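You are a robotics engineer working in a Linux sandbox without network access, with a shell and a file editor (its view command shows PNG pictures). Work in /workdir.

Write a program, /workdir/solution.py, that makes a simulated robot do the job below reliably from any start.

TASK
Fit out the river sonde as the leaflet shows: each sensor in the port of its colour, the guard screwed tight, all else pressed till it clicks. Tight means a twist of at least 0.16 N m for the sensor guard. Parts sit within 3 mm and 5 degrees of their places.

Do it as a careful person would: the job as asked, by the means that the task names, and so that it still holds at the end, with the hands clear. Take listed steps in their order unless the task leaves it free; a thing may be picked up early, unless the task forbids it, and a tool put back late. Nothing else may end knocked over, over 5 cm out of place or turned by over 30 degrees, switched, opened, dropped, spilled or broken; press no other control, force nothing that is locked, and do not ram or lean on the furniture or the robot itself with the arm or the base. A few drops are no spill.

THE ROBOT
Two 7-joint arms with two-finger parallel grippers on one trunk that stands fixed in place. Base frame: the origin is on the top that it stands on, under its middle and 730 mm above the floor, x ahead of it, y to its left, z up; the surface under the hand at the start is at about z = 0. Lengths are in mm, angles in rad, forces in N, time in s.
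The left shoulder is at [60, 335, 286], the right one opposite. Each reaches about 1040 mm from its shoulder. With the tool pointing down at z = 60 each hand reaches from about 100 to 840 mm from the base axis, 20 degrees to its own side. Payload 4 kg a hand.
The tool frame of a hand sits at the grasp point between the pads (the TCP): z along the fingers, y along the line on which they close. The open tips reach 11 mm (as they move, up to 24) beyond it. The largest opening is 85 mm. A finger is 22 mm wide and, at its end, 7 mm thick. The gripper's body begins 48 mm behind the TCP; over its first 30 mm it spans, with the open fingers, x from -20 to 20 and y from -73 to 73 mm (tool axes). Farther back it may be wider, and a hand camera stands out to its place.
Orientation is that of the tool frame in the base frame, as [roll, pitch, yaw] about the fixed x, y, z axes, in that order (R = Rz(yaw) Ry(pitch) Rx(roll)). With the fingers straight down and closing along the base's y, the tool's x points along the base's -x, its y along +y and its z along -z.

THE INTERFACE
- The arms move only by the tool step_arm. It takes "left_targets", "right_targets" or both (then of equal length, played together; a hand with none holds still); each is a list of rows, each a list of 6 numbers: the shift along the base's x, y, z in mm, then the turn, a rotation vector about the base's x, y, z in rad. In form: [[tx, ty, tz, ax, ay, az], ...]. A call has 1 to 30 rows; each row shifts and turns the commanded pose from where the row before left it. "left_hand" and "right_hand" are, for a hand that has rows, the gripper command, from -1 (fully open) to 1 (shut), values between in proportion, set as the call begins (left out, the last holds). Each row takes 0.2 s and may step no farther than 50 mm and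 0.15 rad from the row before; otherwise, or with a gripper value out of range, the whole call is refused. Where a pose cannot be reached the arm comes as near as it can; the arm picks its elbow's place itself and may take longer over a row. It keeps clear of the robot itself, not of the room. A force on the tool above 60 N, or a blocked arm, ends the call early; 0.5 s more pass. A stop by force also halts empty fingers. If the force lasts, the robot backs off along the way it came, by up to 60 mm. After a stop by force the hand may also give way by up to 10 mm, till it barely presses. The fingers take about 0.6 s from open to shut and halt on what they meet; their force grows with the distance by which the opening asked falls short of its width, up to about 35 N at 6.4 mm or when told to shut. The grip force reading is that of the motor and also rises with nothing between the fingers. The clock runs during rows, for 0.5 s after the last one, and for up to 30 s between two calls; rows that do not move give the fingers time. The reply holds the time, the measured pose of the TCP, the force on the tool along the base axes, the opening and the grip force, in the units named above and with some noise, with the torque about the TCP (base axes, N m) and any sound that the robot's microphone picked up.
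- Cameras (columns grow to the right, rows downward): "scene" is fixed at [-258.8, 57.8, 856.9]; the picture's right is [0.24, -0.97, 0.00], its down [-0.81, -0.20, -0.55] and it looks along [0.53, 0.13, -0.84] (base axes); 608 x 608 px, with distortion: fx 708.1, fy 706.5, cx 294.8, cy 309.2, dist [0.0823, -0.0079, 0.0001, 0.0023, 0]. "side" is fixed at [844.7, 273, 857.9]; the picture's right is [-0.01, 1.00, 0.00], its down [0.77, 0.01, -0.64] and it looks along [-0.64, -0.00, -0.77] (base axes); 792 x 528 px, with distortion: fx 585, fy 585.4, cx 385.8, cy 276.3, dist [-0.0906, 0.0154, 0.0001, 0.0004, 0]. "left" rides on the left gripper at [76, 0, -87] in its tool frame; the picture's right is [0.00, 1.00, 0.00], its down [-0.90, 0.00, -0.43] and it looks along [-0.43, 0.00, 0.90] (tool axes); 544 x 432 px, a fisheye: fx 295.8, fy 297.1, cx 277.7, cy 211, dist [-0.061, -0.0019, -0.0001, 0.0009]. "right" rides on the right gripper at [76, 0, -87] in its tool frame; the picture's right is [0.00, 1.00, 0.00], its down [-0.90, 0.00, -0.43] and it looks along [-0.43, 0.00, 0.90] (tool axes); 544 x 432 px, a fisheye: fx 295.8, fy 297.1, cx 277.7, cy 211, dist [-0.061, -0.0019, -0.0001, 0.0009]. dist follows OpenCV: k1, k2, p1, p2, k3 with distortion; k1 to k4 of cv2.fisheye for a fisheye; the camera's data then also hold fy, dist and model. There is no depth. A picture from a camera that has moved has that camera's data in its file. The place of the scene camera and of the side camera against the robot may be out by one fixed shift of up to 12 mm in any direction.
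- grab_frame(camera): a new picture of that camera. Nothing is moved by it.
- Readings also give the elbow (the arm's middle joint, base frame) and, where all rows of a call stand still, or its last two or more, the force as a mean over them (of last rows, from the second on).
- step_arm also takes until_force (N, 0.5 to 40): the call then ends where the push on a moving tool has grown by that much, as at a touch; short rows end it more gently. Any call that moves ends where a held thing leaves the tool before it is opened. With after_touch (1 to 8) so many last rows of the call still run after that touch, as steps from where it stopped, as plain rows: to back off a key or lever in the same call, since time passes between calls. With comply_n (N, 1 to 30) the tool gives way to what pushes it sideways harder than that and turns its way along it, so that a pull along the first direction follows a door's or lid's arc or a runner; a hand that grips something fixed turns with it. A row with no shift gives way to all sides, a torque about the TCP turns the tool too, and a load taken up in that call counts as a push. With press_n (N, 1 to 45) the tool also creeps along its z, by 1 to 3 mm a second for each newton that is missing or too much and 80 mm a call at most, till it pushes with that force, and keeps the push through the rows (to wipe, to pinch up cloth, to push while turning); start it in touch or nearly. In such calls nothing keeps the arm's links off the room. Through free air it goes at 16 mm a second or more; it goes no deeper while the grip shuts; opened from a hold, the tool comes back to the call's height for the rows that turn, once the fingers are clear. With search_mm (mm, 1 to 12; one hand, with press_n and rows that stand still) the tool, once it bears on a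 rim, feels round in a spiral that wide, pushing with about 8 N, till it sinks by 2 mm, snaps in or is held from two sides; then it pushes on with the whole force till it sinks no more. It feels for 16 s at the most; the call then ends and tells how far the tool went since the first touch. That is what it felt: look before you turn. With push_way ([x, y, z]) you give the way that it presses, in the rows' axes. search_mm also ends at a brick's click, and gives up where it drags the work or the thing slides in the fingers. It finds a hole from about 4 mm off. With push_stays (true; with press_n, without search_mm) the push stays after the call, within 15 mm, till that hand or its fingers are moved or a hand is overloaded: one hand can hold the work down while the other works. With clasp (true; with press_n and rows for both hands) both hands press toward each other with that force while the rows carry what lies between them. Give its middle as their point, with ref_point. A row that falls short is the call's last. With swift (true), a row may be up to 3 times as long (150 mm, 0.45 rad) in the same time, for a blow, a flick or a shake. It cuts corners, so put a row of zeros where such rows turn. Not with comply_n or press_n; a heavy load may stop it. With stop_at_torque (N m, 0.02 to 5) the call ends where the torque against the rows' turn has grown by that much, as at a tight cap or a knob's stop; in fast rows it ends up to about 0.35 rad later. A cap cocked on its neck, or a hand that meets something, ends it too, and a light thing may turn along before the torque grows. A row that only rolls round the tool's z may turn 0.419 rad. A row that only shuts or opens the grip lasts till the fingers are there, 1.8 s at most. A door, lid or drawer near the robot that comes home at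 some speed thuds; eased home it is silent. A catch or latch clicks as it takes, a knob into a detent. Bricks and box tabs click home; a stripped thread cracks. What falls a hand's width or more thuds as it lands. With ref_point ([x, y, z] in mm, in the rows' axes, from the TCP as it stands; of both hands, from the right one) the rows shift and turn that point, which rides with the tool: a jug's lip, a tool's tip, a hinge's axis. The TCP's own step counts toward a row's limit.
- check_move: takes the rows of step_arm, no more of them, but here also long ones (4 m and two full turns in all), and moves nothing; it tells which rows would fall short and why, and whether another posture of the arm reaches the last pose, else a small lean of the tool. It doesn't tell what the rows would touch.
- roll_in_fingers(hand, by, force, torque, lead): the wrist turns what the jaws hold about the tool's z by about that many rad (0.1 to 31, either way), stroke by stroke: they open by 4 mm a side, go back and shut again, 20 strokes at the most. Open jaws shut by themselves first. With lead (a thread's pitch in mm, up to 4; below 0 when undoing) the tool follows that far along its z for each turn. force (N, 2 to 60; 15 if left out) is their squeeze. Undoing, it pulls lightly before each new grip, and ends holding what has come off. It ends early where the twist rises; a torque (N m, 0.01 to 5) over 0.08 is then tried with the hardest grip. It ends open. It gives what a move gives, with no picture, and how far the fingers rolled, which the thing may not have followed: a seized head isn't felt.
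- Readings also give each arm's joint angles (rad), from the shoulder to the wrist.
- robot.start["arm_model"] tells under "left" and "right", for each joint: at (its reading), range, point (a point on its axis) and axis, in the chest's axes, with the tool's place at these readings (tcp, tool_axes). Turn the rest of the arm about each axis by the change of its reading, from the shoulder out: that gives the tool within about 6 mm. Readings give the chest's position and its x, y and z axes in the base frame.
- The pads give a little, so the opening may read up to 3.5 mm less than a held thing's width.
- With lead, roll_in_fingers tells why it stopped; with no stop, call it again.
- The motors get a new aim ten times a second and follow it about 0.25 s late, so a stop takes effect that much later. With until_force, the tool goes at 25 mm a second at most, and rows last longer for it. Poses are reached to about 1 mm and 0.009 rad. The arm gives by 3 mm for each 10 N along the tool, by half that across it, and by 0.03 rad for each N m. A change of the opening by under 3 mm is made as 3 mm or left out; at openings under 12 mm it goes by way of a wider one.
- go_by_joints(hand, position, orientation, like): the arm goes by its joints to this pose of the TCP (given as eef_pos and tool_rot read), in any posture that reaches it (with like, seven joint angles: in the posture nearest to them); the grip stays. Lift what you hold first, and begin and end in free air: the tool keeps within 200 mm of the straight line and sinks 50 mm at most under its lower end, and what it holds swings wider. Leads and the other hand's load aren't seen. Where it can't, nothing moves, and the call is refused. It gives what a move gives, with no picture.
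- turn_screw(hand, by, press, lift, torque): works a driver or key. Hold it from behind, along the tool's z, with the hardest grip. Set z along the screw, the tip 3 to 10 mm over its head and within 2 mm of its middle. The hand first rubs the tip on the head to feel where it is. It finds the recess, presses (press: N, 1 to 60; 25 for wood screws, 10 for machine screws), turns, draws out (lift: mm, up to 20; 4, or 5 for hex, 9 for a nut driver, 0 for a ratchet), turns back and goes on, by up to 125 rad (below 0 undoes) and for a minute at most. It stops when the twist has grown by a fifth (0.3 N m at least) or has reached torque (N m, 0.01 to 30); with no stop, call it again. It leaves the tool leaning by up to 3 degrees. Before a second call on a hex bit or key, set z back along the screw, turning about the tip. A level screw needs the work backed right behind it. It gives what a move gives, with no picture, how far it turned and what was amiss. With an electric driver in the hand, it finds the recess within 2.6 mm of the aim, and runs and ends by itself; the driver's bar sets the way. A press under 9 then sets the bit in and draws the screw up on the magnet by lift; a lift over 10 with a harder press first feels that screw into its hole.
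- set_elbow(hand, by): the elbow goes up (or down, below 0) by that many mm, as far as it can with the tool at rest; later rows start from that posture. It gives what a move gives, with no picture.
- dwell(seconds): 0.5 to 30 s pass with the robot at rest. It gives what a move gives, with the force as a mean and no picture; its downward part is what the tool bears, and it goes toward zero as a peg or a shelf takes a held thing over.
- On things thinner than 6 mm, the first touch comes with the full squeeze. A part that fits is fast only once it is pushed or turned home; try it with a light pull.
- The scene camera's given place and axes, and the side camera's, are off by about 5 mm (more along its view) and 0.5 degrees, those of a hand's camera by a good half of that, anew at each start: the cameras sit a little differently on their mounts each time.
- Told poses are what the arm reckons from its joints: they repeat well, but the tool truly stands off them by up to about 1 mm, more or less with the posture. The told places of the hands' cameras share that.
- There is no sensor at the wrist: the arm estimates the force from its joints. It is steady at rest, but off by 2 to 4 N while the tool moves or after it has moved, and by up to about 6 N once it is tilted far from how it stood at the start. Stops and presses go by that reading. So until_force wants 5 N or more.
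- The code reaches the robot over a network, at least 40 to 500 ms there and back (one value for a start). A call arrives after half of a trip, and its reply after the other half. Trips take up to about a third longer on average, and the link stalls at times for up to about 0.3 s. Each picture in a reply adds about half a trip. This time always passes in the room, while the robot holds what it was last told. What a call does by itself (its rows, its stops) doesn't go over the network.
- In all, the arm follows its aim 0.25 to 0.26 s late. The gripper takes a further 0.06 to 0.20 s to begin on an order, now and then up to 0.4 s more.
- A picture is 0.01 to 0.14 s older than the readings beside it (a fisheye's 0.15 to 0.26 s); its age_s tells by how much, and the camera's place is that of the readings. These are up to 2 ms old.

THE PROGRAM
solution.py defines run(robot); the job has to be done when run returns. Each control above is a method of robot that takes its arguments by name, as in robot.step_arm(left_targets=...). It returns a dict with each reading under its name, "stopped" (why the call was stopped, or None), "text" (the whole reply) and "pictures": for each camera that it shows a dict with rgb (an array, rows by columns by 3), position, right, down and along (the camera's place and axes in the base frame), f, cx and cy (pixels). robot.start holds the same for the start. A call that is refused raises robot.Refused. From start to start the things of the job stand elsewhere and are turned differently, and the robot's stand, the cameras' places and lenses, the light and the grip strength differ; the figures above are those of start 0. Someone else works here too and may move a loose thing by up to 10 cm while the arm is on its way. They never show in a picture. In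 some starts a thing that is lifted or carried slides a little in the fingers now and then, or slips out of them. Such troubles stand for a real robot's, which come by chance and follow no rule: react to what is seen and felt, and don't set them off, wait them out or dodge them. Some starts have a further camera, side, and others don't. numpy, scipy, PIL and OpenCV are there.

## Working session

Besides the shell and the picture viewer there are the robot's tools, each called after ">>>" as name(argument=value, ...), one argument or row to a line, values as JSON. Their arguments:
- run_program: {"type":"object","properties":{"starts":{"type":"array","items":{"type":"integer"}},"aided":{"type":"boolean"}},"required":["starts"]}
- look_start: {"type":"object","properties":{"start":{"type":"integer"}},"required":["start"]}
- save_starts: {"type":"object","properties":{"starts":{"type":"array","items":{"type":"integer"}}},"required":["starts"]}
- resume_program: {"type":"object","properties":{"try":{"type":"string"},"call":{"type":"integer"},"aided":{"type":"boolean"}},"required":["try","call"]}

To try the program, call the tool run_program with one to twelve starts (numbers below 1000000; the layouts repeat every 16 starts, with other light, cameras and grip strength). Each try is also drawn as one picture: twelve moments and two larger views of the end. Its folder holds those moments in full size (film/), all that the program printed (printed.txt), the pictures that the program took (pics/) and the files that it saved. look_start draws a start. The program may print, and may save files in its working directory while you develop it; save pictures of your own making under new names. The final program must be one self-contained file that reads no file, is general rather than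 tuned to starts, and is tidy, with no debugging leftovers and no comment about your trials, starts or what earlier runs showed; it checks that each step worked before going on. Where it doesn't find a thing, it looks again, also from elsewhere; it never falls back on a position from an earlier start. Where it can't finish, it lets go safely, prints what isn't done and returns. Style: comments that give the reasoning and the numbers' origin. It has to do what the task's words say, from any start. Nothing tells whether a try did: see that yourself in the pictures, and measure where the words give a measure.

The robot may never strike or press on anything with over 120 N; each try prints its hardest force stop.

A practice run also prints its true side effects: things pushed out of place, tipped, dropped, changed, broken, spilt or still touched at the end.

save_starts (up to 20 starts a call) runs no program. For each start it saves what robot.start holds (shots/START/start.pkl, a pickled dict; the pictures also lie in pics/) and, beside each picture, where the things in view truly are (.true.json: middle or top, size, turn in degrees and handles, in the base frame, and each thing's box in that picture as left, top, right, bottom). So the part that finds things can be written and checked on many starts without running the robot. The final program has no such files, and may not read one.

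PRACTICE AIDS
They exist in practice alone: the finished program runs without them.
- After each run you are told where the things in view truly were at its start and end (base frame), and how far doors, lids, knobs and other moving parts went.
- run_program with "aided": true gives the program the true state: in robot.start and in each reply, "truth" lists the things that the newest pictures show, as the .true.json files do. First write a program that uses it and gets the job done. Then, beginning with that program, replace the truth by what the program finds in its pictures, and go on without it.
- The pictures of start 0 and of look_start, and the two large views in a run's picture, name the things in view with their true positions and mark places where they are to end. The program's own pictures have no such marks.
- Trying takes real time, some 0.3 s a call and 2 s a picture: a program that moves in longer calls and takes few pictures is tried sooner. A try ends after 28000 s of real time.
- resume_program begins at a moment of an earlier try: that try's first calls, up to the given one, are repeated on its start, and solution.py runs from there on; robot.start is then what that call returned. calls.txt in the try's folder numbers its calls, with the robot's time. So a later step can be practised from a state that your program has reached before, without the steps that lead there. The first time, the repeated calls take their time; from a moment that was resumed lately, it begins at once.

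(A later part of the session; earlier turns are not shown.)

```bash
cd /workdir; cat src/30_find.py
```

```text
# --------------------------------------------------------------------------
# Finding things. A part's pose is (base, axes): the base is the middle of the
# end that goes on first, z runs from there along the part, and the wiper's x
# is the way its brush points. A search gives a score, 1 at the very best, and
# a rough pose; a fit makes that exact.
# --------------------------------------------------------------------------
# The ports as the leaflet shows them from above, by their bearing from the way the brush points.
PORT_BEARINGS = {"red": 45 * DEG, "blue": 135 * DEG, "green": -135 * DEG, "yellow": -45 * DEG}
ORIGIN = np.zeros(3)


def port(sonde, name):
    middle, angle = sonde
    return middle + (PORT_R * level(angle + PORT_BEARINGS[name]) if name in COLOURS else 0)


def pointing(axis):
    """The axes of a part whose top is that way; its y is level."""
    return spin(UP * bearing(axis)) @ spin([0, np.arccos(np.clip(axis[2], -1, 1)), 0])


def upright(pose):
    return bool(pose[1][2, 2] > 0.8)


def along_part(pose, mm):
    return pose[0] + mm * pose[1][:, 2]


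def end_for_end(pose, length):
    return along_part(pose, length), pose[1] @ np.diag([1.0, -1, -1])


def slot(holder, k):
    """The holder has four holes for sensors and then a narrower one for the wiper."""
    middle, angle = holder
    return at_height(middle + (k - 2) * HOLDER_PITCH * level(angle), HOLDER_FLOOR)


def search_leaflet(area, facing_angle):
    """By its outline: paper within, none before its lower edge or past its slanted sides."""
    def paper(z):
        return np.clip(area.layer(cream, z), -0.1, 0.45)

    along, half = np.arange(-200, 201, 4), LEAFLET_W / 2
    stencils = [(paper(2.0), (patch([4, 8], along), 1.2), (patch([-6, -10], along), -1.2))]
    for z in (20.0, 60.0, 100.0, 140.0):
        stencils.append((paper(z), (patch([LEAFLET_LEAN * z], [6 - half, half - 6]), 0.25),
                         (patch([LEAFLET_LEAN * z], [-10 - half, half + 10]), -0.25)))
    score, foot, angle = area.match(stencils, facing_angle + np.arange(-44, 45, 2) * DEG, blur=3)
    return score, (foot, level(angle))


def search_sonde(area):
    stencils = [(area.layer(coloured(c), RING_Z), (port((ORIGIN, 0.0), c) + ring(RING_R - 2), 0.25)) for c in COLOURS]
    score, middle, angle = area.match(stencils, np.arange(-180, 180, 10) * DEG)
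    return score, (middle + RING_Z * UP, angle)


def sleeve_layer(area, colour, z=HOLDER_FLOOR):
    return np.mean([area.layer(coloured(colour), z + s) for s in (40.0, 54.0, 68.0)], axis=0)


def search_holder(area, filled):
    """By its five holes. A sensor shows a sleeve from the side and a black cap from
    above, the wiper a cream head, and an empty hole is a black dot."""
    sleeves = np.max([sleeve_layer(area, colour) for colour in COLOURS], axis=0)
    caps, holes = area.layer(dark, HOLDER_FLOOR + SENSOR_LEN), area.layer(dark, HOLDER_Z)
    head = np.clip(area.layer(cream, HOLDER_FLOOR + WIPER_LEN), -0.2, 0.6)
    stencils = []
    for layer, slots, within, around in ((sleeves, [k for k in range(4) if filled[k]], 0.2, -0.1),
                                         (caps, [k for k in range(4) if filled[k]], 0.12, -0.12),
                                         (head, [4] if filled[4] else [], 0.2, -0.2),
                                         (holes, [k for k in range(5) if not filled[k]], 0.2, -0.2)):
        centres = [at_height(slot((ORIGIN, 0.0), k), 0) for k in slots]
        if centres:
            stencils.append((layer, *[(c + ring(2.5), within) for c in centres],
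                             *[(c + ring(12), around) for c in centres]))
    score, middle, angle = area.match(stencils, np.arange(-180, 180, 4) * DEG)
    return score, (middle, angle)


def sort_sensors(area, holder):
    """Which colour stands in which of the holder's holes."""
    near = [np.linalg.norm((area.points - slot(holder, k))[..., :2], axis=-1) < 8 for k in range(4)]
    votes = {colour: [layer[cells].mean() for cells in near]
             for colour in COLOURS for layer in [sleeve_layer(area, colour)]}
    return list(max(itertools.permutations(COLOURS), key=lambda order: sum(votes[c][k] for k, c in enumerate(order))))


def search_sensor(area, colour, z):
    """Upright, with its base at this height."""
    sleeve, cap = sleeve_layer(area, colour, z), area.layer(dark, z + SENSOR_LEN)
    score, place, _ = area.match([(sleeve, (ring(4), 0.7)), (cap, (ring(4), 0.3), (ring(9), -0.3))], blur=1)
    return score, (place + z * UP, np.eye(3))


def search_wiper(area, z):
    """Upright: a cream disc with a cream arm, and grey beside them."""
    hub, brush = (np.clip(area.layer(cream, z + s), -0.2, 0.7) for s in (WIPER_LEN, BRUSH_TOP))
    stencils = [(hub, (ring(4.5), 0.7), (ring(10), -0.7)),
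                (brush, (patch(range(10, 21), [-1, 1]), 0.5), (patch(range(10, 21), [-6, 6]), -0.5))]
    score, place, angle = area.match(stencils, np.arange(-180, 180, 6) * DEG, blur=1)
    axes = spin(UP * angle) @ spin([0, WIPER_SAG, 0])
    return score, (place + (z + WIPER_LEN) * UP - WIPER_LEN * axes[:, 2], axes)


def search_guard(area):
    """Lying on the bench: a black oblong with light all round. Its ends are told apart later."""
    along, aside = np.arange(-56, 57, 4), np.arange(-24, 25, 4)
    stencil = (area.layer(dark, GUARD_R), (patch(along, aside), 1), (patch(along, [-39, -35, 35, 39]), -0.8),
               (patch([-80, -74, 74, 80], aside), -0.4))
    score, middle, angle = area.match([stencil], np.arange(0, 180, 6) * DEG)
    return score, (middle + GUARD_R * UP - GUARD_LEN / 2 * level(angle), pointing(level(angle)))


def search_sinker(area):
    """Upright on the bench: edges square to the radius, all round its face."""
    ways, rim = area.layer(grain, SINKER_H), ring(SINKER_FACE_R, 72)
    double = level(2 * bearing(rim.T))
    score, middle, _ = area.match([(ways[..., k].copy(), (rim, double[:, k])) for k in (0, 1)], blur=1.5)
    return score, (middle, np.eye(3))


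def marks_of(name):
    """What a part shows however it lies, as pairs of points: (weight, feature, within, without),
    the feature being higher within by 1. Its z runs along it, its x square to the line of sight."""
    def sides(within, without, low, high):
        zs = np.linspace(low, high, 2 + (high - low) // 16)
        return [np.array([(side * x, 0.0, z) for side in (1, -1) for z in zs]) for x in (within, without)]

    def ends(*pairs):
        return np.array(pairs, float).T[..., None] * UP

    def hub(rgb):
        return (np.log(rgb.min(-1) + 0.05) + 3 * np.clip(rgb[..., 0] - rgb[..., 2], -0.1, 0.1)) / 0.3

    def steel(rgb):
        return -np.log(light(rgb) + 0.05) / 0.12      # round steel has dark flanks under any light

    if name in COLOURS:
        tint = coloured(name)
        return [(0.55, tint, *sides(2, 11, 33, 71)), (0.25, tint, *ends((33, 23), (71, 81))), (0.2, dark, *ends((78, 21)))]
    if name == "wiper":
        return [(0.25, hub, *sides(3, 12, 96, 98)), (0.25, hub, *ends((97, 108), (92, 78))),
                (0.4, steel, *sides(2.8, 7.5, 14, 72)), (0.1, steel, *ends((14, -8)))]
    if name == "guard":
        return [(0.7, dark, *sides(24, 36, 6, 116)), (0.3, dark, *ends((10, -20), (112, 142)))]
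    # The rim of whichever face is up, with the pairs along the edge; a black ring is the guard's or the clamp's.
    rim, radial = circle(SINKER_H * UP, UP, (SINKER_FACE_R + SPIGOT_FACE_R) / 2, 20)
    return [(1.0, grain, rim, rim + np.cross(UP, radial)), (-0.5, dark, (rim + 3 * radial)[::3], SINKER_H * UP[None])]


def search_fallen(views, name, length, place, reach, likely=()):
    """A part in any attitude near a place: random poses, and the likely ones,
    are bred toward its marks. They are handled as rows of middle and axis."""
    marks, random, n = marks_of(name), np.random.default_rng(0), 40000 if reach < 50 else 200000
    pictures = [{feature: feature(view.rgb) for feature in {mark[1] for mark in marks}} for view in views]

    def scores(poses, blur):
        total, axis = 0, unit(poses[:, 3:])
        for view, picture in zip(views, pictures):
            aside = unit(np.cross(axis, poses[:, :3] - view.place))
            axes = np.stack([aside, np.cross(axis, aside), axis], 1)
            for weight, feature, *pair in marks:
                blurred = cv2.GaussianBlur(picture[feature], (0, 0), blur * view.f[0] / np.linalg.norm(view.place - place))
                pixels = [view.pixels(poses[:, None, :3] + (points - length / 2 * UP) @ axes) for points in pair]
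                (within, clear), (without, _) = (view.at(p, blurred) for p in pixels)
                if feature is grain:
                    du, dv = np.moveaxis(unit(pixels[1] - pixels[0]), -1, 0)
                    within, without = within[..., 0] * (dv * dv - du * du), within[..., 1] * 2 * du * dv
                total = total + weight * (np.clip(within - without, -1, 1) * clear).mean(1) / len(views)
        # Nothing is under the bench, and seen edge-on any straight edge would pass for the sinker.
        total += np.minimum(poses[:, 2] - length / 2 * np.abs(axis[:, 2]), 0) / 20
        return total - (name == "sinker") * (axis[:, 2] < 0.8)

    # Most things come to rest flat and low, but some lean or land on others.
    flat = np.array([0.15, 0.15, 0]) if name == "sinker" else np.array([1, 1, 0.2])
    axis = unit(random.normal(size=(n, 3)) * np.where(random.random((n, 1)) < 0.8, flat, 1) + UP * (name == "sinker"))
    low = length / 2 * np.abs(axis[:, 2]) + (GUARD_R if name == "guard" else 0)
    rise = random.exponential(np.where(random.random(n) < 0.8, 10, 60))
    middle = place + random.uniform(-reach, reach, (n, 3))
    poses = np.c_[middle[:, :2], middle[:, 2] if reach < 50 else low + rise, axis]
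    poses = np.vstack([poses] + [np.r_[base + length / 2 * axes[:, 2], axes[:, 2]] for base, axes in likely])
    for scatter, keep in ((5, 2000), (4, 1000), (3, 500), (2, 300), (1.4, 200), (1, 100), (0.6, 100)):
        score = np.concatenate([scores(some, scatter / 2.5) for some in np.array_split(poses, len(poses) // 20000 + 1)])
        best = poses[np.argsort(-score)[:keep]]
        poses = np.vstack([best] + [best + random.normal(0, scatter, best.shape) / [1, 1, 1, 40, 40, 40] for _ in range(15)])
    axis = unit(best[0, 3:])
    return score.max(), (best[0, :3] - length / 2 * axis, pointing(axis))


def outlines_of(name, view, pose, held):
    """The edges that a part shows to a view."""
    base, (front, side, axis) = pose[0], pose[1].T
    along = (view.place - base) @ axis

    def rod(radius):
        return view.place, base, axis, radius

    if name in COLOURS:
        free = held or not upright(pose)      # else the holder hides the start of its sleeve
        sleeve, low = Edge(tinted(name), 0.015), SLEEVE[0] if free else HOLDER_Z - HOLDER_FLOOR + 4
        lines = [(sleeve, flanks(*rod(SENSOR_R), low + 2, SLEEVE[1] - 2)), (sleeve, arc(*rod(SENSOR_R), SLEEVE[1], 1))]
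        lines += [(sleeve, arc(*rod(SENSOR_R), low, -1))] * free
    elif name == "wiper" and (along < BRUSH_LOW or not upright(pose)):
        steel, hub = Edge(light, 0.015, True), Edge(cream, 0.04)
        lines = [(steel, flanks(*rod(SHAFT_R), 14, 78, 12)), (hub, arc(*rod(HUB_R), BRUSH_LOW, -1, far=along < BRUSH_LOW))]
        if not held:
            lines += [(hub, flanks(*rod(HUB_R), BRUSH_TOP + 2, WIPER_LEN - 2, 6)),
                      (hub, arc(*rod(HUB_R), WIPER_LEN, 1, far=along > WIPER_LEN))]
    elif name == "wiper":
        end = base + BRUSH_LOW * axis + BRUSH_REACH * front
        lines = [(Edge(light, 0.03, True), arc(*rod(HUB_R - 0.5), WIPER_LEN, 1, far=True)),
                 (Edge(light, 0.05), line(end - 2 * side, end + 2 * side, front))]
        for way in (side, -side):
            # Where a side of the brush's arm shows, the outline is its lower edge.
            shows = (view.place - base) @ way > BRUSH_WIDTH / 2
            corner = end + BRUSH_WIDTH / 2 * way + (0 if shows else BRUSH_TOP - BRUSH_LOW) * axis
            lines.append((Edge(light, 0.02, True), line(corner - 8 * front, corner, way, 10)))
    elif name == "guard":
        black = Edge(lambda rgb: -light(rgb), 0.04)
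        foot = [flanks(*rod(RIB_R), 3, TOP_BAND - 3, 8), arc(*rod(GUARD_R), 0, -1, 15, far=along < 0)]
        top = [flanks(*rod(RIB_R), GUARD_LEN - TOP_BAND + 3, GUARD_LEN - 3, 8),
               arc(*rod(GUARD_R), GUARD_LEN, 1, 15, far=along > GUARD_LEN)]
        # In the hand, the end away from the camera is behind the gripper.
        lines = [(black, outline) for outline in (foot + top if not held else foot if along < GUARD_LEN / 2 else top)]
    else:
        steel = Edge(light, 0.008, True)
        height, radius = (SINKER_H, SINKER_FACE_R) if axis[2] > 0 else (0.0, SPIGOT_FACE_R)
        lines = [(steel, circle(base + height * axis, axis, radius, 48)), (steel, arc(*rod(SINKER_R), SPIGOT_H, -1, 15))]
    return [(view, edge, *outline) for edge, outline in lines]


def brush_turn(view, pose):
    """How far the wiper has spun from this pose. Its shaft has edges like those of
    the brush's arm, so the arm is sought by its yellow tint, which holds in shadow."""
    def tint(ys, angle):
        points = (patch(np.arange(12, BRUSH_REACH, 0.5), ys) + BRUSH_TOP * UP) @ (pose[1] @ spin(UP * angle)).T
        rgb = view.at(view.pixels(pose[0] + points[None]))[0]
        return np.mean((light(rgb) - rgb[..., 2]) / (light(rgb) + 0.1))

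    return max(np.arange(-40, 41) * DEG, key=lambda a: tint(np.linspace(-2.5, 2.5, 7), a) - tint([-4.5, -3.5, 3.5, 4.5], a))


def fit_part(name, views, pose, pivot, axes, spread, reaches, held=False):
    """Fits a pose that may shift along the given axes and turn round them at the pivot."""
    def moved(x):
        turn = spin(axes @ x[3:])
        return pivot + axes @ x[:3] + turn @ (pose[0] - pivot), turn @ pose[1]

    x, share = fit(lambda x: [o for view in views for o in outlines_of(name, view, moved(x), held)], spread, reaches)
    return share, moved(x), x


def calibrate(arm, views, sonde):
    """Finds the camera's error on its mount together with the sonde's place, from
    the ports' rings as seen from several sides. Returns the share that fits."""
    def outlines(x):
        arm.mount, arm.sonde = x[:6], (sonde[0] + x[6:9], sonde[1] + x[9])
        return [(view, Edge(tinted(c), 0.02), *circle(port(arm.sonde, c), UP, RING_R + x[10], 16))
                for view in views for c in COLOURS]

    # The mount is said to be off by about 3 mm and 0.3 degrees; the face's height is known.
    x, share = fit(outlines, [3, 3, 4] + [0.3 * DEG] * 3 + [10, 10, 0.3, 10 * DEG, 0.3], (12, 6, 3, 2))
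    outlines(x)
    return share


def right_way_round(views, pose):
    """The guard's pose with the longer band at its base. At 27 mm from an end the short
    band has given way to windows, while the long one still looks as it does at 20."""
    base, axis, change = pose[0], pose[1][:, 2], np.zeros(2)
    for view in views:
        surface = base + GUARD_R * facing(view.place, base, axis, GUARD_R, np.linspace(-0.8, 0.8, 49))
        for k, (end, inward) in enumerate(((0, 1), (GUARD_LEN, -1))):
            band, between = (surface[:, None] + (end + inward * s[:, None]) * axis for s in (np.r_[19:23], np.r_[26:29]))
            band, between = (np.log(light(view.at(view.pixels(p))[0]) + 0.1).mean(1) for p in (band, between))
            change[k] += np.abs(gaussian_filter1d(between - band, 1.0)).mean()
    return pose if change[0] < change[1] else end_for_end(pose, GUARD_LEN)
```

```bash
cd /workdir; cat src/40_arm.py
```

```text
# --------------------------------------------------------------------------
# Arms. The robot keeps clear of itself but not of the room, and it picks the
# elbow's place by taking the smallest joint step for each row. So each route
# is played through on a model first.
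# --------------------------------------------------------------------------
class Chain:
    """One arm's kinematics, for whole batches of poses at a time."""

    def __init__(self, start, side):
        model = start["arm_model"][side]
        origin, axes = np.array(start["chest position"]), np.array(start["chest axes"])
        self.reading = np.array(model["at"])
        self.low, self.high = np.array(model["range"]).T
        self.points = np.array(model["point"]) @ axes + origin
        self.axes = unit(np.array(model["axis"]) @ axes)
        self.tcp = np.array(model["tcp"]) @ axes + origin
        self.tool = Rotation.from_matrix((np.array(model["tool_axes"]) @ axes).T).as_matrix()
        # With all joints at zero the arm stands straight up, its axes along z and y in turn.
        tcp, self.upright, joints, along = self.forward(np.zeros(7))
        self.signs = np.sign(along.sum(1))
        self.shoulder = at_height(joints[0], joints[1, 2])
        self.links = np.diff([joints[1, 2], joints[3, 2], joints[5, 2], tcp[2]])

    def forward(self, q):
        """The TCP, the tool's axes, and a point and the axis of each joint."""
        q = np.asarray(q, float)
        turns = spin(self.axes * (q - self.reading)[..., None])
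        R, t = np.broadcast_to(np.eye(3), q.shape[:-1] + (3, 3)), np.zeros(q.shape[:-1] + (3,))
        joints, along = [], []
        for i in range(7):
            joints.append(R @ self.points[i] + t)
            along.append(R @ self.axes[i])
            R = R @ turns[..., i, :, :]
            t = joints[-1] - R @ self.points[i]
        return R @ self.tcp + t, R @ self.tool, np.stack(joints, -2), np.stack(along, -2)

    def toward(self, q, p, R):
        """The smallest joint step toward a pose nearby, and how far off (mm) q was."""
        tcp, tool, joints, along = self.forward(q)
        J = np.concatenate([np.cross(along, tcp[..., None, :] - joints) / 1000, along], -1)
        gap = np.concatenate([(p - tcp) / 1000, turn_between(tool, R)], -1)
        step = J @ np.linalg.solve(np.swapaxes(J, -1, -2) @ J + 1e-5 * np.eye(6), gap[..., None])
        return q + np.clip(step[..., 0], -0.5, 0.5), 1000 * np.linalg.norm(gap, axis=-1)

    def posture(self, p, R, swivel=0.0):
        """Joint angles for a pose, with the elbow `swivel` off its highest place
        (NaN if out of reach): a shoulder-elbow-wrist triangle, then polished."""
        upper, fore, hand = self.links
        wrist = p - hand * R[..., 2] - self.shoulder
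        span, n = np.linalg.norm(wrist, axis=-1, keepdims=True), unit(wrist)
        cos = np.clip((upper ** 2 + span ** 2 - fore ** 2) / (2 * upper * span), -0.999, 0.999)
        aside, swivel = unit(np.cross(UP, n)), np.asarray(swivel)[..., None]
        u = n * cos + np.sqrt(1 - cos ** 2) * (np.cross(n, aside) * np.cos(swivel) + aside * np.sin(swivel))
        v = unit(wrist - upper * u)
        hinge = unit(np.cross(u, v))

        def zyz(m):
            return np.stack([np.arctan2(m[..., 1, 2], m[..., 0, 2]), np.arccos(np.clip(m[..., 2, 2], -1, 1)),
                             np.arctan2(m[..., 2, 1], -m[..., 2, 0])], -1)

        def untwisted(angles, k):
            flipped = wrap(angles * [1, -1, 1] + [np.pi, 0, np.pi])
            return np.where(np.abs(angles[..., k:k + 1]) > 0.75 * np.pi, flipped, angles)

        first = untwisted(zyz(np.stack([np.cross(hinge, u), hinge, u], -1)), 2)
        last = untwisted(zyz(np.stack([np.cross(hinge, v), hinge, v], -2) @ R @ self.upright.T), 0)
        bend = np.arccos(np.clip((u * v).sum(-1, keepdims=True), -1, 1))
        q = np.concatenate([first, bend, last], -1) * self.signs
        for _ in range(4):
            q, off = self.toward(q, p, R)
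        return np.where(off[..., None] < 1, q, np.nan)

    def follow(self, q, p, R):
        """The postures that the robot will take along a dense row of poses."""
        postures = []
        for k in range(len(p)):
            for _ in range(2):
                q, off = self.toward(q, p[k], R[k])
            if off > 10:
                return None
            postures.append(q)
        return np.array(postures)

    def slack(self, q):
        """How far the joint nearest its end still is from it."""
        return np.minimum(q - self.low, self.high - q).min(-1)


# Balls (x, y, z, radius; tool axes) that cover the hand behind the fingers:
# palm, finger links, camera and the wrist's housing.
HAND_BALLS = np.array([[0, 0, -80, 40], [0, 0, -125, 52], [0, 48, -52, 26], [0, -48, -52, 26],
                       [83, 0, -97, 23], [55, 25, -160, 26], [55, -25, -160, 26]], float)
OPEN_FINGERS = np.array([[0, 52, -2, 15], [0, -52, -2, 15]], float)
STILL = [[0.0] * 6]


def dense(poses, mm=25.0, rad=0.1):
    """Poses at small steps along straight moves through the given ones."""
    ps, Rs = [poses[0][0]], [poses[0][1]]
    for (p0, R0), (p1, R1) in zip(poses, poses[1:]):
        turn = turn_between(R0, R1)
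        n = int(max(np.linalg.norm(p1 - p0) / mm, np.linalg.norm(turn) / rad) + 0.999)
        for k in range(1, n + 1):
            ps.append(p0 + (p1 - p0) * k / n)
            Rs.append(spin(turn * k / n) @ R0)
    return np.array(ps), np.array(Rs)


def rows_along(p, R):
    return np.hstack([np.diff(p, axis=0), turn_between(R[:-1], R[1:])]).tolist()


# An upright body: a rectangle on the bench, grown by a radius, and its height.
Body = namedtuple("Body", "middle angle half radius top")


class Room:
    """What the arms have to keep clear of."""

    def __init__(self):
        self.things = {}      # bodies by name
        self.leaflet = None   # middle of its lower edge, and the level way into it
        self.bench = None     # the sonde's place, and the level way to the back wall

    def distance(self, points, ignore=()):
        d = [to_segment(points, a, b) - r for a, b, r in TRUNK] + [points[..., 2]] * ("bench" not in ignore)
        for name, body in self.things.items():
            if name not in ignore:
                beyond = np.abs((points - body.middle) @ spin(UP * body.angle)[:, :2]) - body.half
                aside = np.linalg.norm(np.maximum(beyond, 0), axis=-1) + np.minimum(beyond.max(-1), 0) - body.radius
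                over = points[..., 2] - body.top
                d.append(np.where((aside > 0) & (over > 0), np.hypot(aside, over), np.maximum(aside, over)))
        if self.leaflet is not None:
            foot, inward = self.leaflet
            deep, aside = (points - foot) @ inward, (points - foot) @ np.cross(UP, inward)
            d.append(np.max([(LEAFLET_LEAN * points[..., 2] - deep) / np.hypot(1, LEAFLET_LEAN),
                             points[..., 2] - LEAFLET_H, deep - LEAFLET_DEPTH,
                             np.abs(aside) - LEAFLET_W / 2 - 15], axis=0))
        if self.bench is not None:
            # The sonde is screwed square to the bench, near its middle: the walls
            # stand over 350 mm behind it and over 590 mm to either side.
            middle, inward = self.bench
            d.append(350 - (points - middle) @ inward)
            d.append(590 - np.abs((points - middle) @ np.cross(UP, inward)))
        return np.min(d, axis=0)


class Arm:
    """One arm: its readings, its moves and the routes that are safe for it."""

    def __init__(self, robot, side, room, readings):
        self.robot, self.side, self.room, self.readings = robot, side, room, readings
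        self.chain = Chain(robot.start, side)
        self.other = None
        self.load = OPEN_FINGERS         # balls round the fingers and what they hold
        told = robot.start["pictures"][side]
        axes = Rotation.from_matrix(np.array([told[k] for k in ("right", "down", "along")]).T).as_matrix()
        self.camera = in_hand(self.pose, (told["position"], axes))
        self.mount = np.zeros(6)         # the camera's error on its mount: shift and turn, in its own axes
        self.sonde = None                # the sonde as this arm reckons its place
        self.parked = False
        self.clicked = False             # whether a click was heard since this was last cleared
        self.aim = self.pose             # the commanded pose, from which rows count

    @property
    def pose(self):
        return (np.array(self.readings[self.side + "_eef_pos"]),
                Rotation.from_euler("xyz", self.readings[self.side + "_tool_rot"]).as_matrix())

    @property
    def q(self):
        return np.array(self.readings[self.side + "_joint angles"])

    @property
    def opening(self):
        return self.readings[self.side + "_opening"]

    def call(self, name, **arguments):
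        reply = getattr(self.robot, name)(**arguments)
        self.readings.update(reply)
        self.clicked |= any(word in str(reply.get("heard")) for word in ("snap", "click"))
        return reply

    def step(self, rows, opening=None, **options):
        """Plays rows, 30 to a call, and keeps track of the commanded pose."""
        if opening is not None:
            options[self.side + "_hand"] = float(np.clip(1 - 2 * opening / 85, -1, 1))
        for k in range(0, len(rows), 30):
            part = [[float(x) for x in row] for row in rows[k:k + 30]]
            reply = self.call("step_arm", **{self.side + "_targets": part}, **options)
            p, R = self.aim
            for row in part:
                p, R = p + row[:3], spin(row[3:]) @ R
            # Poses are reached to about 1 mm and 0.009 rad; more means that a
            # stop, a press or a limit has moved the commanded pose.
            short = np.linalg.norm(self.pose[0] - p) > 2.5 or angle_between(R, self.pose[1]) > 0.025
            self.aim = self.pose if short or reply["stopped"] or "press_n" in options else (p, R)
            if "left the tool" in (reply["stopped"] or ""):
                raise Trouble("the part slipped out of the %s hand" % self.side)
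            if reply["stopped"] or "out of reach" in reply["text"]:
                break
        return reply

    def move(self, p, R=None, mm=40.0, **options):
        """A straight move in rows of `mm`."""
        rows = rows_along(*dense([self.aim, (p, self.aim[1] if R is None else R)], mm, 0.12))
        return self.step(rows or STILL, **options)

    def glide(self, poses):
        """Slow straight moves through the poses."""
        if self.step(rows_along(*dense([self.aim] + poses, 10, 0.08)) + STILL)["stopped"]:
            raise Trouble("the %s arm met something" % self.side)

    def creep(self, p, force=8.0, mm=5.0):
        """A slow straight move that ends at a touch; says whether there was one.
        A stop comes 0.25 s late and the arm gives 0.3 mm/N, so 1.5 mm rows overshoot by 6 N."""
        return bool(self.move(p, mm=mm, until_force=force)["stopped"])

    def reach(self, p):
        """Creeps through what should be free air, and says whether it was. The force
        reading jumps at times, so a stop counts only if it comes twice at one place."""
        stops = []
        while self.creep(p):
            stops.append(self.pose[0])
            if len(stops) > 3 or len(stops) > 1 and np.linalg.norm(stops[-1] - stops[-2]) < 2.5:
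                return False
            self.move(self.aim[0] - 5 * unit(p - self.aim[0]))
        return True

    def settle(self, p, R=None):
        """Takes out what the arm is short of a pose close by, as its readings tell.
        About 0.3 mm of that is new with every move, so later gaps count for less."""
        R = self.aim[1] if R is None else R
        for share in (1.0, 0.6, 0.4):
            gap = np.r_[p - self.pose[0], turn_between(self.pose[1], R)]
            if np.linalg.norm(gap[:2]) < 0.45 and abs(gap[2]) < 0.8 and np.linalg.norm(gap[3:]) < 0.005:
                return
            n = int(max(np.linalg.norm(gap[:3]) / 10, np.linalg.norm(gap[3:]) / 0.1)) + 1
            self.step([share * gap / n] * n + STILL)
        if np.linalg.norm(p - self.pose[0]) > 3 or angle_between(R, self.pose[1]) > 0.03:
            raise Trouble("the %s arm falls short of its aim" % self.side)

    def grip(self, opening):
        """Opens or shuts the fingers and gives them their 0.6 s."""
        self.step(STILL * 3, opening=opening)
        return self.opening

    def look(self):
        """A picture is up to 0.26 s old and the arm lags as much, so it rests first."""
        self.step(STILL)
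        return View(self.robot.grab_frame(camera=self.side)["pictures"][self.side], self)

    def balls(self, q, load):
        """Centres and radii of balls that cover the arm in these postures."""
        tcp, tool, joints, _ = self.chain.forward(q)
        shoulder, elbow, wrist = (joints[..., k, None, :] for k in (1, 3, 5))
        share = np.linspace(0, 1, 6)[1:, None]
        hand = np.vstack([HAND_BALLS, load])
        centres = [shoulder + share[1:] * (elbow - shoulder), elbow + share * (wrist - elbow),
                   wrist + share[:2] * 1.1 * (tcp[..., None, :] - wrist),
                   tcp[..., None, :] + hand[:, :3] @ np.swapaxes(tool, -1, -2)]
        return np.concatenate(centres, -2), np.r_[[50.0] * 4, [46.0] * 7, hand[:, 3]]

    def clearance(self, q, load, ignore=(), other_q=None):
        """The least gap between the arm and the room, the shoulders' columns and the other arm."""
        centres, radii = self.balls(q, load)
        gap = self.room.distance(centres, ignore)
        for arm in (self, self.other):
            column = to_segment(centres, at_height(arm.chain.shoulder, 0), arm.chain.shoulder) - 50
            gap = np.minimum(gap, column)
        theirs, sizes = self.other.balls(self.other.q if other_q is None else other_q, OPEN_FINGERS)
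        gap = np.minimum(gap, (cdist(centres.reshape(-1, 3), theirs) - sizes - 25).min(-1).reshape(gap.shape))
        return (gap - radii).min(-1)

    def rest(self):
        """The posture to wait in: upright over its own foot, so that the other arm can
        pass beneath the hand, which is turned inward if a wall is near."""
        inward = -np.sign(self.chain.shoulder[1]) * self.chain.signs[0]
        for turn in (0.0, 0.3, 0.6):
            posture = np.array([inward * turn, -0.25, 0, 0.6, 0, 1.85, np.clip(self.q[6], -2.4, 2.4)])
            centres, radii = self.balls(posture, OPEN_FINGERS)
            if (self.room.distance(centres) - radii).min() > 28:
                break
        return posture

    def rate(self, options, load=np.zeros((0, 4)), ignore=()):
        """For each option, a list of poses to go through: how awkward it is for
        this arm (inf: impossible), and the best posture for its first pose."""
        p = np.array([[pose[0] for pose in option] for option in options])
        R = np.array([[pose[1] for pose in option] for option in options])
        costs, firsts, waiting = [], [], self.other.rest()
        for swivel in (0.0, 0.45, -0.45):
            q = self.chain.posture(p, R, swivel)
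            reached = ~np.isnan(q).any(-1)
            q = np.nan_to_num(q)
            slack, gap = self.chain.slack(q), self.clearance(q, load, ignore, waiting)
            cost = (4 * np.clip(0.35 - slack, 0, None) + np.clip(50 - gap, 0, None) / 30
                    + 2 * np.clip(0.6 - q[..., 3], 0, None)             # a stretched elbow
                    + np.clip(0.35 - np.abs(q[..., 5]), 0, None))       # a straight wrist
            possible = reached & (slack > 0.05) & (gap > 6) & (q[..., 3] > 0.3)
            smooth = (np.abs(np.diff(q, axis=1)).max(-1) < 1.2).all(-1)
            costs.append(np.where(possible.all(-1) & smooth, cost.max(-1) + abs(swivel), np.inf))
            firsts.append(q[:, 0])
        best = np.argmin(costs, axis=0)
        return np.min(costs, axis=0), np.array(firsts)[best, np.arange(len(options))]

    def route(self, goal, posture, then):
        """Dense poses to the goal, or None. They follow an even turn of all joints,
        which keeps these off their ends, and are raised as far as the room demands."""
        even = np.linspace(self.q, posture, int(np.abs(posture - self.q).max() / 0.15) + 2)
        p, R, _, _ = self.chain.forward(even)
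        share = np.linspace(0, 1, len(p))[:, None]
        p = p + (1 - share) * (self.aim[0] - p[0]) + share * (goal[0] - p[-1])
        R[0], R[-1] = self.aim[1], goal[1]
        ends, best = self.clearance(even[[0, -1]], self.load), (-np.inf, None)
        for floor in (0, 190, 225, 260, 300, 340, 385, 430):
            raised = [(at_height(a, max(a[2], floor)), b) for a, b in zip(p, R)]
            path = dense([self.aim] + raised + [goal])
            postures = self.chain.follow(self.q, *path)
            if postures is None or self.chain.slack(postures).min() < min(0.03, self.chain.slack(self.q) - 0.005):
                continue
            # 25 mm of room is wanted, but less has to do near an end that has less.
            wanted, gap = np.full(len(postures), 25.0), self.clearance(postures, self.load)
            for end, pose in zip(ends, (self.aim, goal)):
                wanted = np.minimum(wanted, end - 3 + 0.1 * np.linalg.norm((path[0] - pose[0])[:, :2], axis=1))
            onward = self.chain.follow(postures[-1], *dense([goal] + then))
            if onward is None or self.chain.slack(onward).min() < 0.03 or (gap < np.minimum(wanted, 6)).any():
                continue
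            if (gap >= wanted).all():
                return path
            best = max(best, ((gap - wanted).min(), path), key=lambda b: b[0])
        return best[1]

    def robot_agrees(self, path, then):
        """Asks the robot, which knows its own body best, about a route."""
        keep = np.unique(np.linspace(0, len(path[0]) - 1, 30 - len(then)).round().astype(int))
        p = np.array(list(path[0][keep]) + [pose[0] for pose in then])
        R = np.array(list(path[1][keep]) + [pose[1] for pose in then])
        try:
            return len(p) < 2 or "every row is in reach" in self.robot.check_move(
                **{self.side + "_targets": rows_along(p, R)})["text"]
        except self.robot.Refused:      # too long to be asked about in one go
            return True

    def by_joints(self, posture):
        """Goes by the joints if that way is free; it also puts the elbow back up."""
        even = np.linspace(self.q, posture, 40)
        gap = self.clearance(even, self.load)
        if gap.min() < min(25, gap[0] - 3, gap[-1] - 3):
            return False
        p, R, _, _ = self.chain.forward(posture)
        try:
            reply = self.call("go_by_joints", hand=self.side, position=p.tolist(), like=posture.tolist(),
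                              orientation=Rotation.from_matrix(R).as_euler("xyz").tolist())
        except self.robot.Refused:
            return False
        self.aim = self.pose
        return not reply["stopped"]

    def travel(self, poses, posture, opening=None):
        """Goes to the first pose so that straight moves through the others can follow."""
        goal, then = poses[0], list(poses[1:])
        path = self.route(goal, posture, then)
        if path is None:
            here = self.chain.posture(*self.pose)
            drifted = np.abs(here - self.q).max() > 0.25 and self.chain.slack(here) > 0.03
            if drifted and self.by_joints(here):
                path = self.route(goal, posture, then)
        if path is None and self.by_joints(posture):
            path = self.route(goal, posture, then)
        if path is None or not self.robot_agrees(path, then):
            return False
        self.parked = False
        # A part is carried at 75 mm/s, so that it isn't flung if it slips.
        path = thinned(*path) if self.load is OPEN_FINGERS else dense(list(zip(*thinned(*path))), 15, 0.08)
        reply = self.step(rows_along(*path) + STILL, opening=opening)
        if reply["stopped"]:
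            raise Trouble("the %s arm met something on its way" % self.side)
        return np.linalg.norm(self.pose[0] - goal[0]) < 4

    def go_to_best(self, options, extra=0.0, opening=None, **rating):
        """Travels to the handiest option that works and returns its index."""
        cost, postures = self.rate(options, **rating)
        cost = cost + extra + 0.1 * np.abs(postures - self.q).max(-1)
        for k in np.argsort(cost)[:6]:
            if np.isfinite(cost[k]) and self.travel(options[k], postures[k], opening):
                return k
        raise Trouble("the %s arm finds no way there" % self.side)

    def park(self):
        posture = self.rest()
        if not self.parked and not self.travel([self.chain.forward(posture)[:2]], posture):
            raise Trouble("the %s arm can't get out of the way" % self.side)
        self.parked = True


def thinned(p, R):
    """Drops poses from a dense route as long as a row stays under 45 mm and 0.14 rad."""
    keep = [0]
    for k in range(1, len(p) - 1):
        step = p[k + 1] - p[keep[-1]]
        corner = to_segment(p[k], p[keep[-1]], p[k + 1]) > 2
        if corner or np.linalg.norm(step) > 45 or angle_between(R[keep[-1]], R[k + 1]) > 0.14:
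            keep.append(k)
    keep.append(len(p) - 1)
    return p[keep], R[keep]
```

```bash
cd /workdir; sed -n 1,380p src/50_job.py
```

```text
# --------------------------------------------------------------------------
# Parts and grips. A hold is a part's pose in the tool's axes.
# --------------------------------------------------------------------------
# length, radius; where along it the pads take it and how far beyond the TCP that point then is;
# the openings before the grip and after letting go; the lift that frees it; the height
# of its base when put on, and on the way there, over all that is on the sonde by then.
Part = namedtuple("Part", "length radius grip_at pads wide release lift seat above")
PIN_SEAT = FACE_Z - PORT_DEPTH
GUARD_TOP_Z = GUARD_HOME_Z + GUARD_LEN
PARTS = {colour: Part(SENSOR_LEN, SENSOR_R, 68, 13, 32, 24, 120, PIN_SEAT, 180) for colour in COLOURS}
PARTS["wiper"] = Part(WIPER_LEN, HUB_R, 96, 13, 36, 30, 120, PIN_SEAT, 180)
PARTS["guard"] = Part(GUARD_LEN, GUARD_R, 61, 4, 85, 85, 150, GUARD_REST_Z, 205)
PARTS["sinker"] = Part(SINKER_H, SINKER_R, 16, 14.5, 85, 80, 110, GUARD_TOP_Z - SPIGOT_H, 230)
# How little it is liked, the hold, the width between the pads and the opening before it.
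Grip = namedtuple("Grip", "dislike hold width wide")
HOVER = 80.0      # the look before a grip is taken this far over it, clear of the tallest neighbour
FINGERTIPS = 24.0  # beyond the TCP when shut
# To be turned over, the sinker is held by its middle, this far beyond the TCP. The tool can then
# lean through a right angle, between these limits, with fingers and camera clear of the bench.
TUMBLE_AT, TUMBLE_LEANS = 16.0, np.linspace(-50, 40, 7) * DEG
# A hole takes a pin that is up to 1.4 mm off. After a miss the aim goes round in steps of
# 1.6 mm, first toward and from the camera, which is the way that it judges worst.
TAPS = 1.6 * np.array([(0, 0), (0, 0), (1, 0), (-1, 0), (0, 1), (0, -1), (2, 0), (-2, 0),
                       (1, 1), (-1, -1), (1, -1), (-1, 1), (3, 0), (-3, 0)])
LEAST_SHARE = 0.5  # of an outline that has to lie on edges: a true fit has over 0.7, a false one up to 0.45
EXACT = 1e-3      # the spread of what a fit is not to change


def label(name):
    return name + " sensor" if name in COLOURS else name


def tips_at(opening):
    """The fingertips draw back as they open."""
    return np.interp(opening, [30, 58, 85], [FINGERTIPS, 19.5, 11])


def finger_points(opening):
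    """Points on the fingers, which are 22 mm wide and 7 thick."""
    return np.array([(x, side * (opening / 2 + y), tips_at(opening) - z) for x in np.linspace(-11, 11, 5)
                     for side in (1, -1) for y in (0, 7) for z in (0, 8, 16, 24, 38)])


def tool_for(pose, hold):
    R = pose[1] @ hold[1].T
    return pose[0] - R @ hold[0], R


def raised(pose, mm):
    return pose[0] + mm * UP, pose[1]


def backed(pose, mm):
    return pose[0] - mm * pose[1][:, 2], pose[1]


def camera_on(target, distance, heading, lean):
    """The tool pose that shows a point in the clear middle of the picture, 12 degrees off the fingers."""
    R = tool_axes(heading, lean)
    return target - R @ (CAMERA + distance * np.array([-np.sin(12 * DEG), 0, np.cos(12 * DEG)])), R


def usual_grips(name):
    """The ways to take a part as it is laid out. The tool may lean, which widens the arm's reach,
    and may stand off a sensor's middle, which keeps the fingers off its neighbours on the sonde."""
    part = PARTS[name]
    if name == "guard":
        # It lies when taken and stands when put on. With the camera toward the foot and
        # the fingers leaning that way too, the hand then stays over all loose things.
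        ways = [(lean, 0, shift) for lean in (75, 60, 87) for shift in (0, -6, 6)]
    else:
        ways = [(lean, x, 0) for lean in (0, 15, -15, 30, -30) for x in ((0, 4, -4, 7, -7) if name in COLOURS else (0,))]
    for lean, x, shift in ways:
        # The brush points at the camera but for half a side of the sixteen-sided hub:
        # pads that take it by two corners let it roll.
        axes = tool_axes(np.pi * 17 / 16 if name == "wiper" else 0.0, lean * DEG).T
        hold = np.array([x, 0, part.pads]) - (part.grip_at + shift) * axes[:, 2], axes
        yield Grip(abs(abs(lean) - ways[0][0]) / 50 + abs(x) / 40 + abs(shift) / 20, hold, 2 * part.radius, part.wide)


def lying_grip(dislike, lean, corner_at, radius):
    """On a rod that lies: the fingers' lowest corner is this far along it, 1.5 mm over what it lies on."""
    axes = tool_axes(0.0, lean * DEG).T
    base = np.array([-11, 0, FINGERTIPS]) - corner_at * axes[:, 2] - (radius - 1.5) * axes[:, 0]
    return Grip(dislike, (base, axes), 2 * radius, 2 * radius + 12)


def fitting_grips(name, pose):
    """The grips in which a part can be put on."""
    if name == "guard" or upright(pose):
        return list(usual_grips(name))
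    if name == "wiper":
        return [lying_grip(0, 88, BRUSH_TOP + 24, HUB_R)]      # by the hub, past the brush's arm
    return [lying_grip((88 - lean) / 100, lean, 73, SENSOR_R) for lean in (88, 75, 60, 45, 30) if name in COLOURS]


def moving_grips(name, pose):
    """These and others, which only serve to move it."""
    grips = fitting_grips(name, pose)
    if upright(pose):
        return grips
    if name == "sinker":
        return [Grip(abs(lean) / 50, end_for_end((TUMBLE_AT * UP - SINKER_H / 2 * axes[:, 2], axes), SINKER_H), 2 * SINKER_R, 85)
                for lean in (0, 20, -20, -40) for axes in [tool_axes(0.0, lean * DEG).T]]
    if name != "guard":
        grips = [lying_grip((88 - lean) / 100, lean, corner_at, SHAFT_R if name == "wiper" else SENSOR_R)
                 for lean in (88, 65, 45) for corner_at in (36, 56, 76)] + grips
    if name in COLOURS:
        # Against a wall there is no room for a finger beside it, but there is at its ends. The
        # fingers then stand off from the wall, or also lean away from it and from what stands there.
        for side, lean in ((0, 0), (1, 0), (-1, 0), (1, 12), (-1, 12)):
            axes = spin([0, side * lean * DEG, 0]) @ np.array([[0, 1, 0], [0, 0, 1], [1, 0, 0.0]])
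            corner = np.array([-11 * side, -SENSOR_LEN / 2, tips_at(SENSOR_LEN)])
            base = corner - (SENSOR_R - 1.5) * axes[:, 0] + 18 * side * axes[:, 1]
            grips.append(Grip(1 + lean / 20, (base, axes), SENSOR_LEN, 85))
    return grips + [grip._replace(hold=end_for_end(grip.hold, PARTS[name].length)) for grip in grips
                    if grip.width != 2 * HUB_R]


def from_above(hold):
    return hold[1][2, 2] < -0.7


def squared(hold):
    """The pads centre a round part between them and lay it along them, whatever was seen."""
    base, axes = hold
    axis = unit(axes[:, 2] * [1, 0, 1])
    return base * [1, 0, 1], spin(np.cross(axes[:, 2], axis)) @ axes


def at_rest(name, middle, axis, support=0.0):
    """The pose of a part that rests on a level support, as near to this middle and axis as can be."""
    part = PARTS[name]
    if name == "sinker":
        axis, z = np.sign(axis[2]) * UP, SINKER_H / 2
    else:
        slope = WIPER_SLOPE * (name == "wiper")
        axis, z = unit(level(bearing(axis)) + slope * UP), part.radius - slope * (BRUSH_LOW - WIPER_LEN / 2)
    return at_height(middle, support + z) - part.length / 2 * axis, pointing(axis)


def settled(name, pose):
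    """A fit is good to about 3 mm and 3 degrees. A part that is nearly
    upright, or nearly at rest on something level, is taken to be just that."""
    middle, axis = along_part(pose, PARTS[name].length / 2), pose[1][:, 2]
    for support in (0.0, PLATE_Z, HOLDER_Z):
        rest = at_rest(name, middle, axis, support)
        if abs(along_part(rest, PARTS[name].length / 2)[2] - middle[2]) < 4.5 and rest[1][:, 2] @ axis > np.cos(5 * DEG):
            return rest
    axis = UP if axis[2] > np.cos(5 * DEG) else axis
    return middle - PARTS[name].length / 2 * axis, pointing(axis)


def tumbling(middle, heading, z, leans):
    """The tool's poses as it leans round the sinker's middle at this height."""
    return [(at_height(middle, z) - TUMBLE_AT * R[:, 2], R) for R in (tool_axes(heading, lean) for lean in leans)]


# --------------------------------------------------------------------------
# The job.
# --------------------------------------------------------------------------
class Job:
    def __init__(self, robot):
        self.room, readings = Room(), dict(robot.start)
        self.arms = right, left = [Arm(robot, side, self.room, readings) for side in ("right", "left")]
        right.other, left.other = left, right
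        self.arm = right          # the one at work; the other is parked meanwhile
        self.views = []           # from the last look round
        self.sonde = None
        self.holder, self.slots = None, []
        self.loose = {}           # the poses of the loose parts, as far as they are known
        self.last_seen = {}       # the places at which to look for them first
        self.astray = set()       # the parts that have been in a hand, and so may now lie anyhow
        self.misses = []          # tool poses at which the last tries at a grip failed
        self.grip = None          # on the part in the hand, with the hold as it was at first
        self.hold = None          # as it is now
        self.source = None        # the pose in which that part was found
        self.placed, self.done = [], []

    # ---- Looking round ----------------------------------------------------

    def use(self, arm):
        arm.other.park()
        self.arm = arm

    def look_at(self, arm, target, distance, leans=(0, 15, -15), unlike=()):
        """A picture of a point, with nothing in the way and from a side other than those of the given views."""
        self.use(arm)
        tools = [camera_on(target, distance, heading * DEG, lean * DEG) for lean in leans for heading in range(0, 360, 20)]
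        rays = np.array([unit(p + R @ CAMERA - target) for p, R in tools])[:, None] * np.arange(25, distance, 15)[:, None]
        hidden = (self.room.distance(target + rays) < 3).any(-1)
        extra = [0.2 * (k // 18) + sum(max(R[:, 1] @ view.tool[1][:, 1] + 0.3, 0) for view in unlike)
                 for k, (_, R) in enumerate(tools)]
        arm.go_to_best([[tool] for tool in tools], extra + 2.0 * hidden, opening=85, load=OPEN_FINGERS)
        return arm.look()

    def views_of(self, target, distance=380, count=2, leans=(0, 15, -15)):
        """More pictures of a point, by the arm on its side or else by the other."""
        views = []
        for arm in sorted(self.arms, key=lambda arm: np.linalg.norm(arm.chain.shoulder - target)
                          - 150 * (arm is self.arm)):
            try:
                while len(views) < count:
                    views.append(self.masked(self.look_at(arm, target, distance, leans, unlike=views)))
            except Trouble:
                pass
        return views

    def masked(self, view):
        """The view with the trunk and the leaflet's drawings struck off it."""
        for a, b, radius in TRUNK:
            for centre in np.linspace(a, b, int(np.linalg.norm(np.subtract(b, a)) / radius) + 2):
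                view.hide_ball(centre, radius + 8)
        if self.room.leaflet is not None:
            foot, inward = self.room.leaflet
            slope = np.linspace(-4, LEAFLET_H + 5, 8)[:, None] * (UP + LEAFLET_LEAN * inward)
            strips = np.linspace(-1, 1, 11)[:, None] * (LEAFLET_W / 2 + 6) * np.cross(UP, inward)
            for a, b in zip(strips, strips[1:]):
                view.hide(foot + np.vstack([slope + a, slope + b]))
        return view

    def first_look(self):
        """Finds what is fixed or tall, the sonde and the leaflet, from well over both."""
        for arm in self.arms:
            arm.move(at_height(arm.aim[0], max(arm.aim[0][2], LEAFLET_H + 85)), opening=85)
        # The cameras face each other across the space that both arms can reach.
        lookouts = [camera_on(np.array([260, y, 0.0]), 450, heading * DEG, -10 * DEG)
                    for y, heading in ((-175, 90), (265, -90))]
        waiting = dict(zip(self.arms, lookouts))
        for arm in self.arms * 2:
            if arm in waiting and arm.by_joints(arm.chain.posture(*waiting[arm])):
                del waiting[arm]
        views = [self.masked(arm.look()) for arm in self.arms]
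        for x, y in ((300, 0), (350, 200), (350, -200), (450, 0), (None, None)):
            score, sonde = search_sonde(Area(views))
            if score > 0.3:
                score, leaflet = search_leaflet(Area(views, cell=4), sonde[1])
                if score > 0.45:
                    break
            if x is None:
                raise Trouble("the sonde and its leaflet were not found")
            views += self.views_of(np.array([x, y, 0.0]), 480)
        self.room.leaflet, self.room.bench = leaflet, (sonde[0], level(sonde[1]))
        self.note_sonde(sonde)
        return views

    def note_sonde(self, sonde):
        self.sonde = middle, angle = sonde
        self.room.things.update(
            sonde=Body(middle, angle, 0, GUARD_R, FACE_Z), plate=Body(middle, angle, PLATE_HALF, 0, PLATE_Z),
            clamp=Body(middle, angle, 0, CLAMP_R, CLAMP_Z),
            lug=Body(middle - LUG_REACH / 2 * level(angle + np.pi / 2), angle, (9, LUG_REACH / 2), 0, CLAMP_Z))

    def measure_sonde(self, arm):
        """Each arm measures the ports for itself, while none is covered yet."""
        views = []
        for _ in range(3):
            for distance, leans in ((280, (0, -15)), (175, (0, 15)), (175, (0, 15)), (175, (25, 10))):
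                views.append(self.look_at(arm, self.sonde[0], distance, leans, unlike=views[-3:]))
            arm.mount = np.zeros(6)
            score, sonde = search_sonde(Area(views[-4:], self.sonde[0][:2], 20, 25, cell=1))
            if score > 0.25 and calibrate(arm, views[-4:], sonde) > 0.7:
                self.note_sonde(arm.sonde)
                return views
        raise Trouble("the ports could not be measured")

    def note(self, name, pose):
        part, axis = PARTS[name], pose[1][:, 2]
        base, top = pose[0], along_part(pose, part.length)
        if name == "wiper" and upright(pose):
            top = top + (BRUSH_REACH - HUB_R) * pose[1][:, 0]
        height = max(base[2], top[2]) + part.radius * np.hypot(axis[0], axis[1])
        # Rounded ends, set in a little, cover square ones well enough.
        half = max(np.linalg.norm((top - base)[:2]) / 2 - 0.6 * part.radius * np.hypot(axis[0], axis[1]), 0)
        self.room.things[name] = Body((base + top) / 2, bearing(top - base), (half, 0), part.radius, height)
        if name not in self.placed:
            self.loose[name], self.last_seen[name] = pose, at_height(base + top, 0) / 2

    def take_stock(self, views):
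        """Notes the parts that these views show as they were laid out."""
        self.views = [self.masked(view) for view in views]
        area = Area(self.views)
        area.free &= np.linalg.norm((area.points - self.sonde[0])[..., :2], axis=-1) > 35
        score, holder = search_holder(area, [name not in self.astray for name in self.slots] or [True] * 5)
        if score > 0.4:
            self.holder, self.slots = holder, self.slots or sort_sensors(area, holder) + ["wiper"]
            self.room.things["holder"] = Body(*holder, HOLDER_HALF, 0, HOLDER_Z)
            for k, name in enumerate(self.slots):
                if name not in self.astray:
                    self.note(name, (slot(holder, k), spin(UP * (holder[1] + np.pi / 2))))
        for name, search in (("guard", search_guard), ("sinker", search_sinker)):
            if name not in self.astray:
                score, pose = search(area)
                print("stock", name, round(score, 2), pose[0].round())
                if score > 0.36:
                    self.note(name, right_way_round(views, pose) if name == "guard" else pose)

    def seek(self, name):
        """Looks for a part where it was last seen, then over the whole bench."""
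        middle, views = at_height(self.sonde[0], 0), []
        places = [self.last_seen[name]] if name in self.last_seen else []
        places += [middle + [x, y, 0] for x, y in ((0, 0), (0, -260), (0, 260), (160, 60), (-130, 0))]
        for place in places:
            new = self.views_of(place, count=3 if name in self.astray else 2)
            views += new
            if new:
                self.take_stock(views)
                if name in self.astray:
                    self.find_fallen(name, new, place)
            if name in self.loose or name in self.placed:
                return
        raise Trouble("the %s is nowhere to be seen" % label(name))

    def find_fallen(self, name, views, place):
        """Takes a close look at up to three things round this place that may be the part."""
        part, seat = PARTS[name], self.seat(self.arm, name, 0.0)
        holes = [seat]
        if name in COLOURS:
            holes += [self.seat(self.arm, colour, 0.0) for colour in COLOURS]
            holes += [(slot(self.holder, k), np.eye(3)) for k in range(4)]
        for _ in range(3):
            score, pose = search_fallen(views, name, part.length, place, 220, holes)
            middle = along_part(pose, part.length / 2)
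            print("far", name, round(score, 2), middle.round())
            if score < 0.4:
                return
            close = self.views_of(middle, 210, 3, (25, 10))
            if len(close) > 1:
                _, pose = search_fallen(close, name, part.length, middle, 25, [pose] + holes)
                guesses = [pose]
                if name == "sinker":
                    guesses.append(at_rest(name, along_part(pose, SINKER_H / 2), UP))
                    guesses += [end_for_end(guess, SINKER_H) for guess in guesses]
                fits = [fit_part(name, close, guess, along_part(guess, part.length / 2), guess[1],
                                 [3, 3, 3, 5 * DEG, 5 * DEG, EXACT], (12, 6, 3, 2) if name == "guard" else (4, 3, 2))
                        for guess in guesses]
                share, pose, _ = max(fits, key=lambda f: f[0])
                print("near", name, np.round([f[0] for f in fits], 2), along_part(pose, part.length / 2).round(1), pose[1][:, 2].round(2))
                if share > LEAST_SHARE:
                    pose = settled(name, right_way_round(close, pose) if name == "guard" else pose)
                    if name != "wiper" and upright(pose) and np.linalg.norm(pose[0] - seat[0]) < 4.5:
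                        self.placed.append(name)      # it has dropped into its place
                    return self.note(name, pose)
            for view in views:
                view.hide_ball(middle, 35)

    def sight(self, name, view):
        """A part's exact pose, if it is still about where it was last seen."""
        pose, part, score = self.loose[name], PARTS[name], 1.0
        middle = along_part(pose, part.length / 2)
        area = Area([view], middle[:2], 18, part.length if name == "guard" else 32, cell=2 if name == "guard" else 1)
        if name == "wiper" and upright(pose):
            score, pose = search_wiper(area, pose[0][2])
        elif name == "guard" and name not in self.astray:
            score, pose = search_guard(area)
        elif name in COLOURS and upright(pose) or name not in self.astray:
            # A round part keeps the turn that it was given, as the plan goes by that.
            score, found = search_sensor(area, name, pose[0][2]) if name in COLOURS else search_sinker(area)
            pose = found[0], pose[1]
        share, pose = self.refit(name, view, pose, 6, (20, 10, 4, 2) if name == "guard" else (6, 3, 2))
        print("sight", name, round(score, 2), round(share, 2), pose[0].round(1))
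        if score < 0.3 or share < LEAST_SHARE:
            raise Trouble("the %s is not where it was" % label(name))
        if name == "guard" and not upright(pose):
            pose = right_way_round([view], pose)
        self.note(name, pose)
        return pose

    @staticmethod
    def refit(name, view, pose, spread, reaches):
        """One view tells a part's place and turn, given its height and slope."""
        return fit_part(name, [view], pose, along_part(pose, PARTS[name].grip_at), np.eye(3),
                        [spread, spread, EXACT, EXACT, EXACT, 0.12], reaches)[:2]

    # ---- Taking a part ----------------------------------------------------

    def squeeze_cost(self, tools, openings, name, slack=0.0):
        """What it counts against tool poses that their fingers come near other things."""
```

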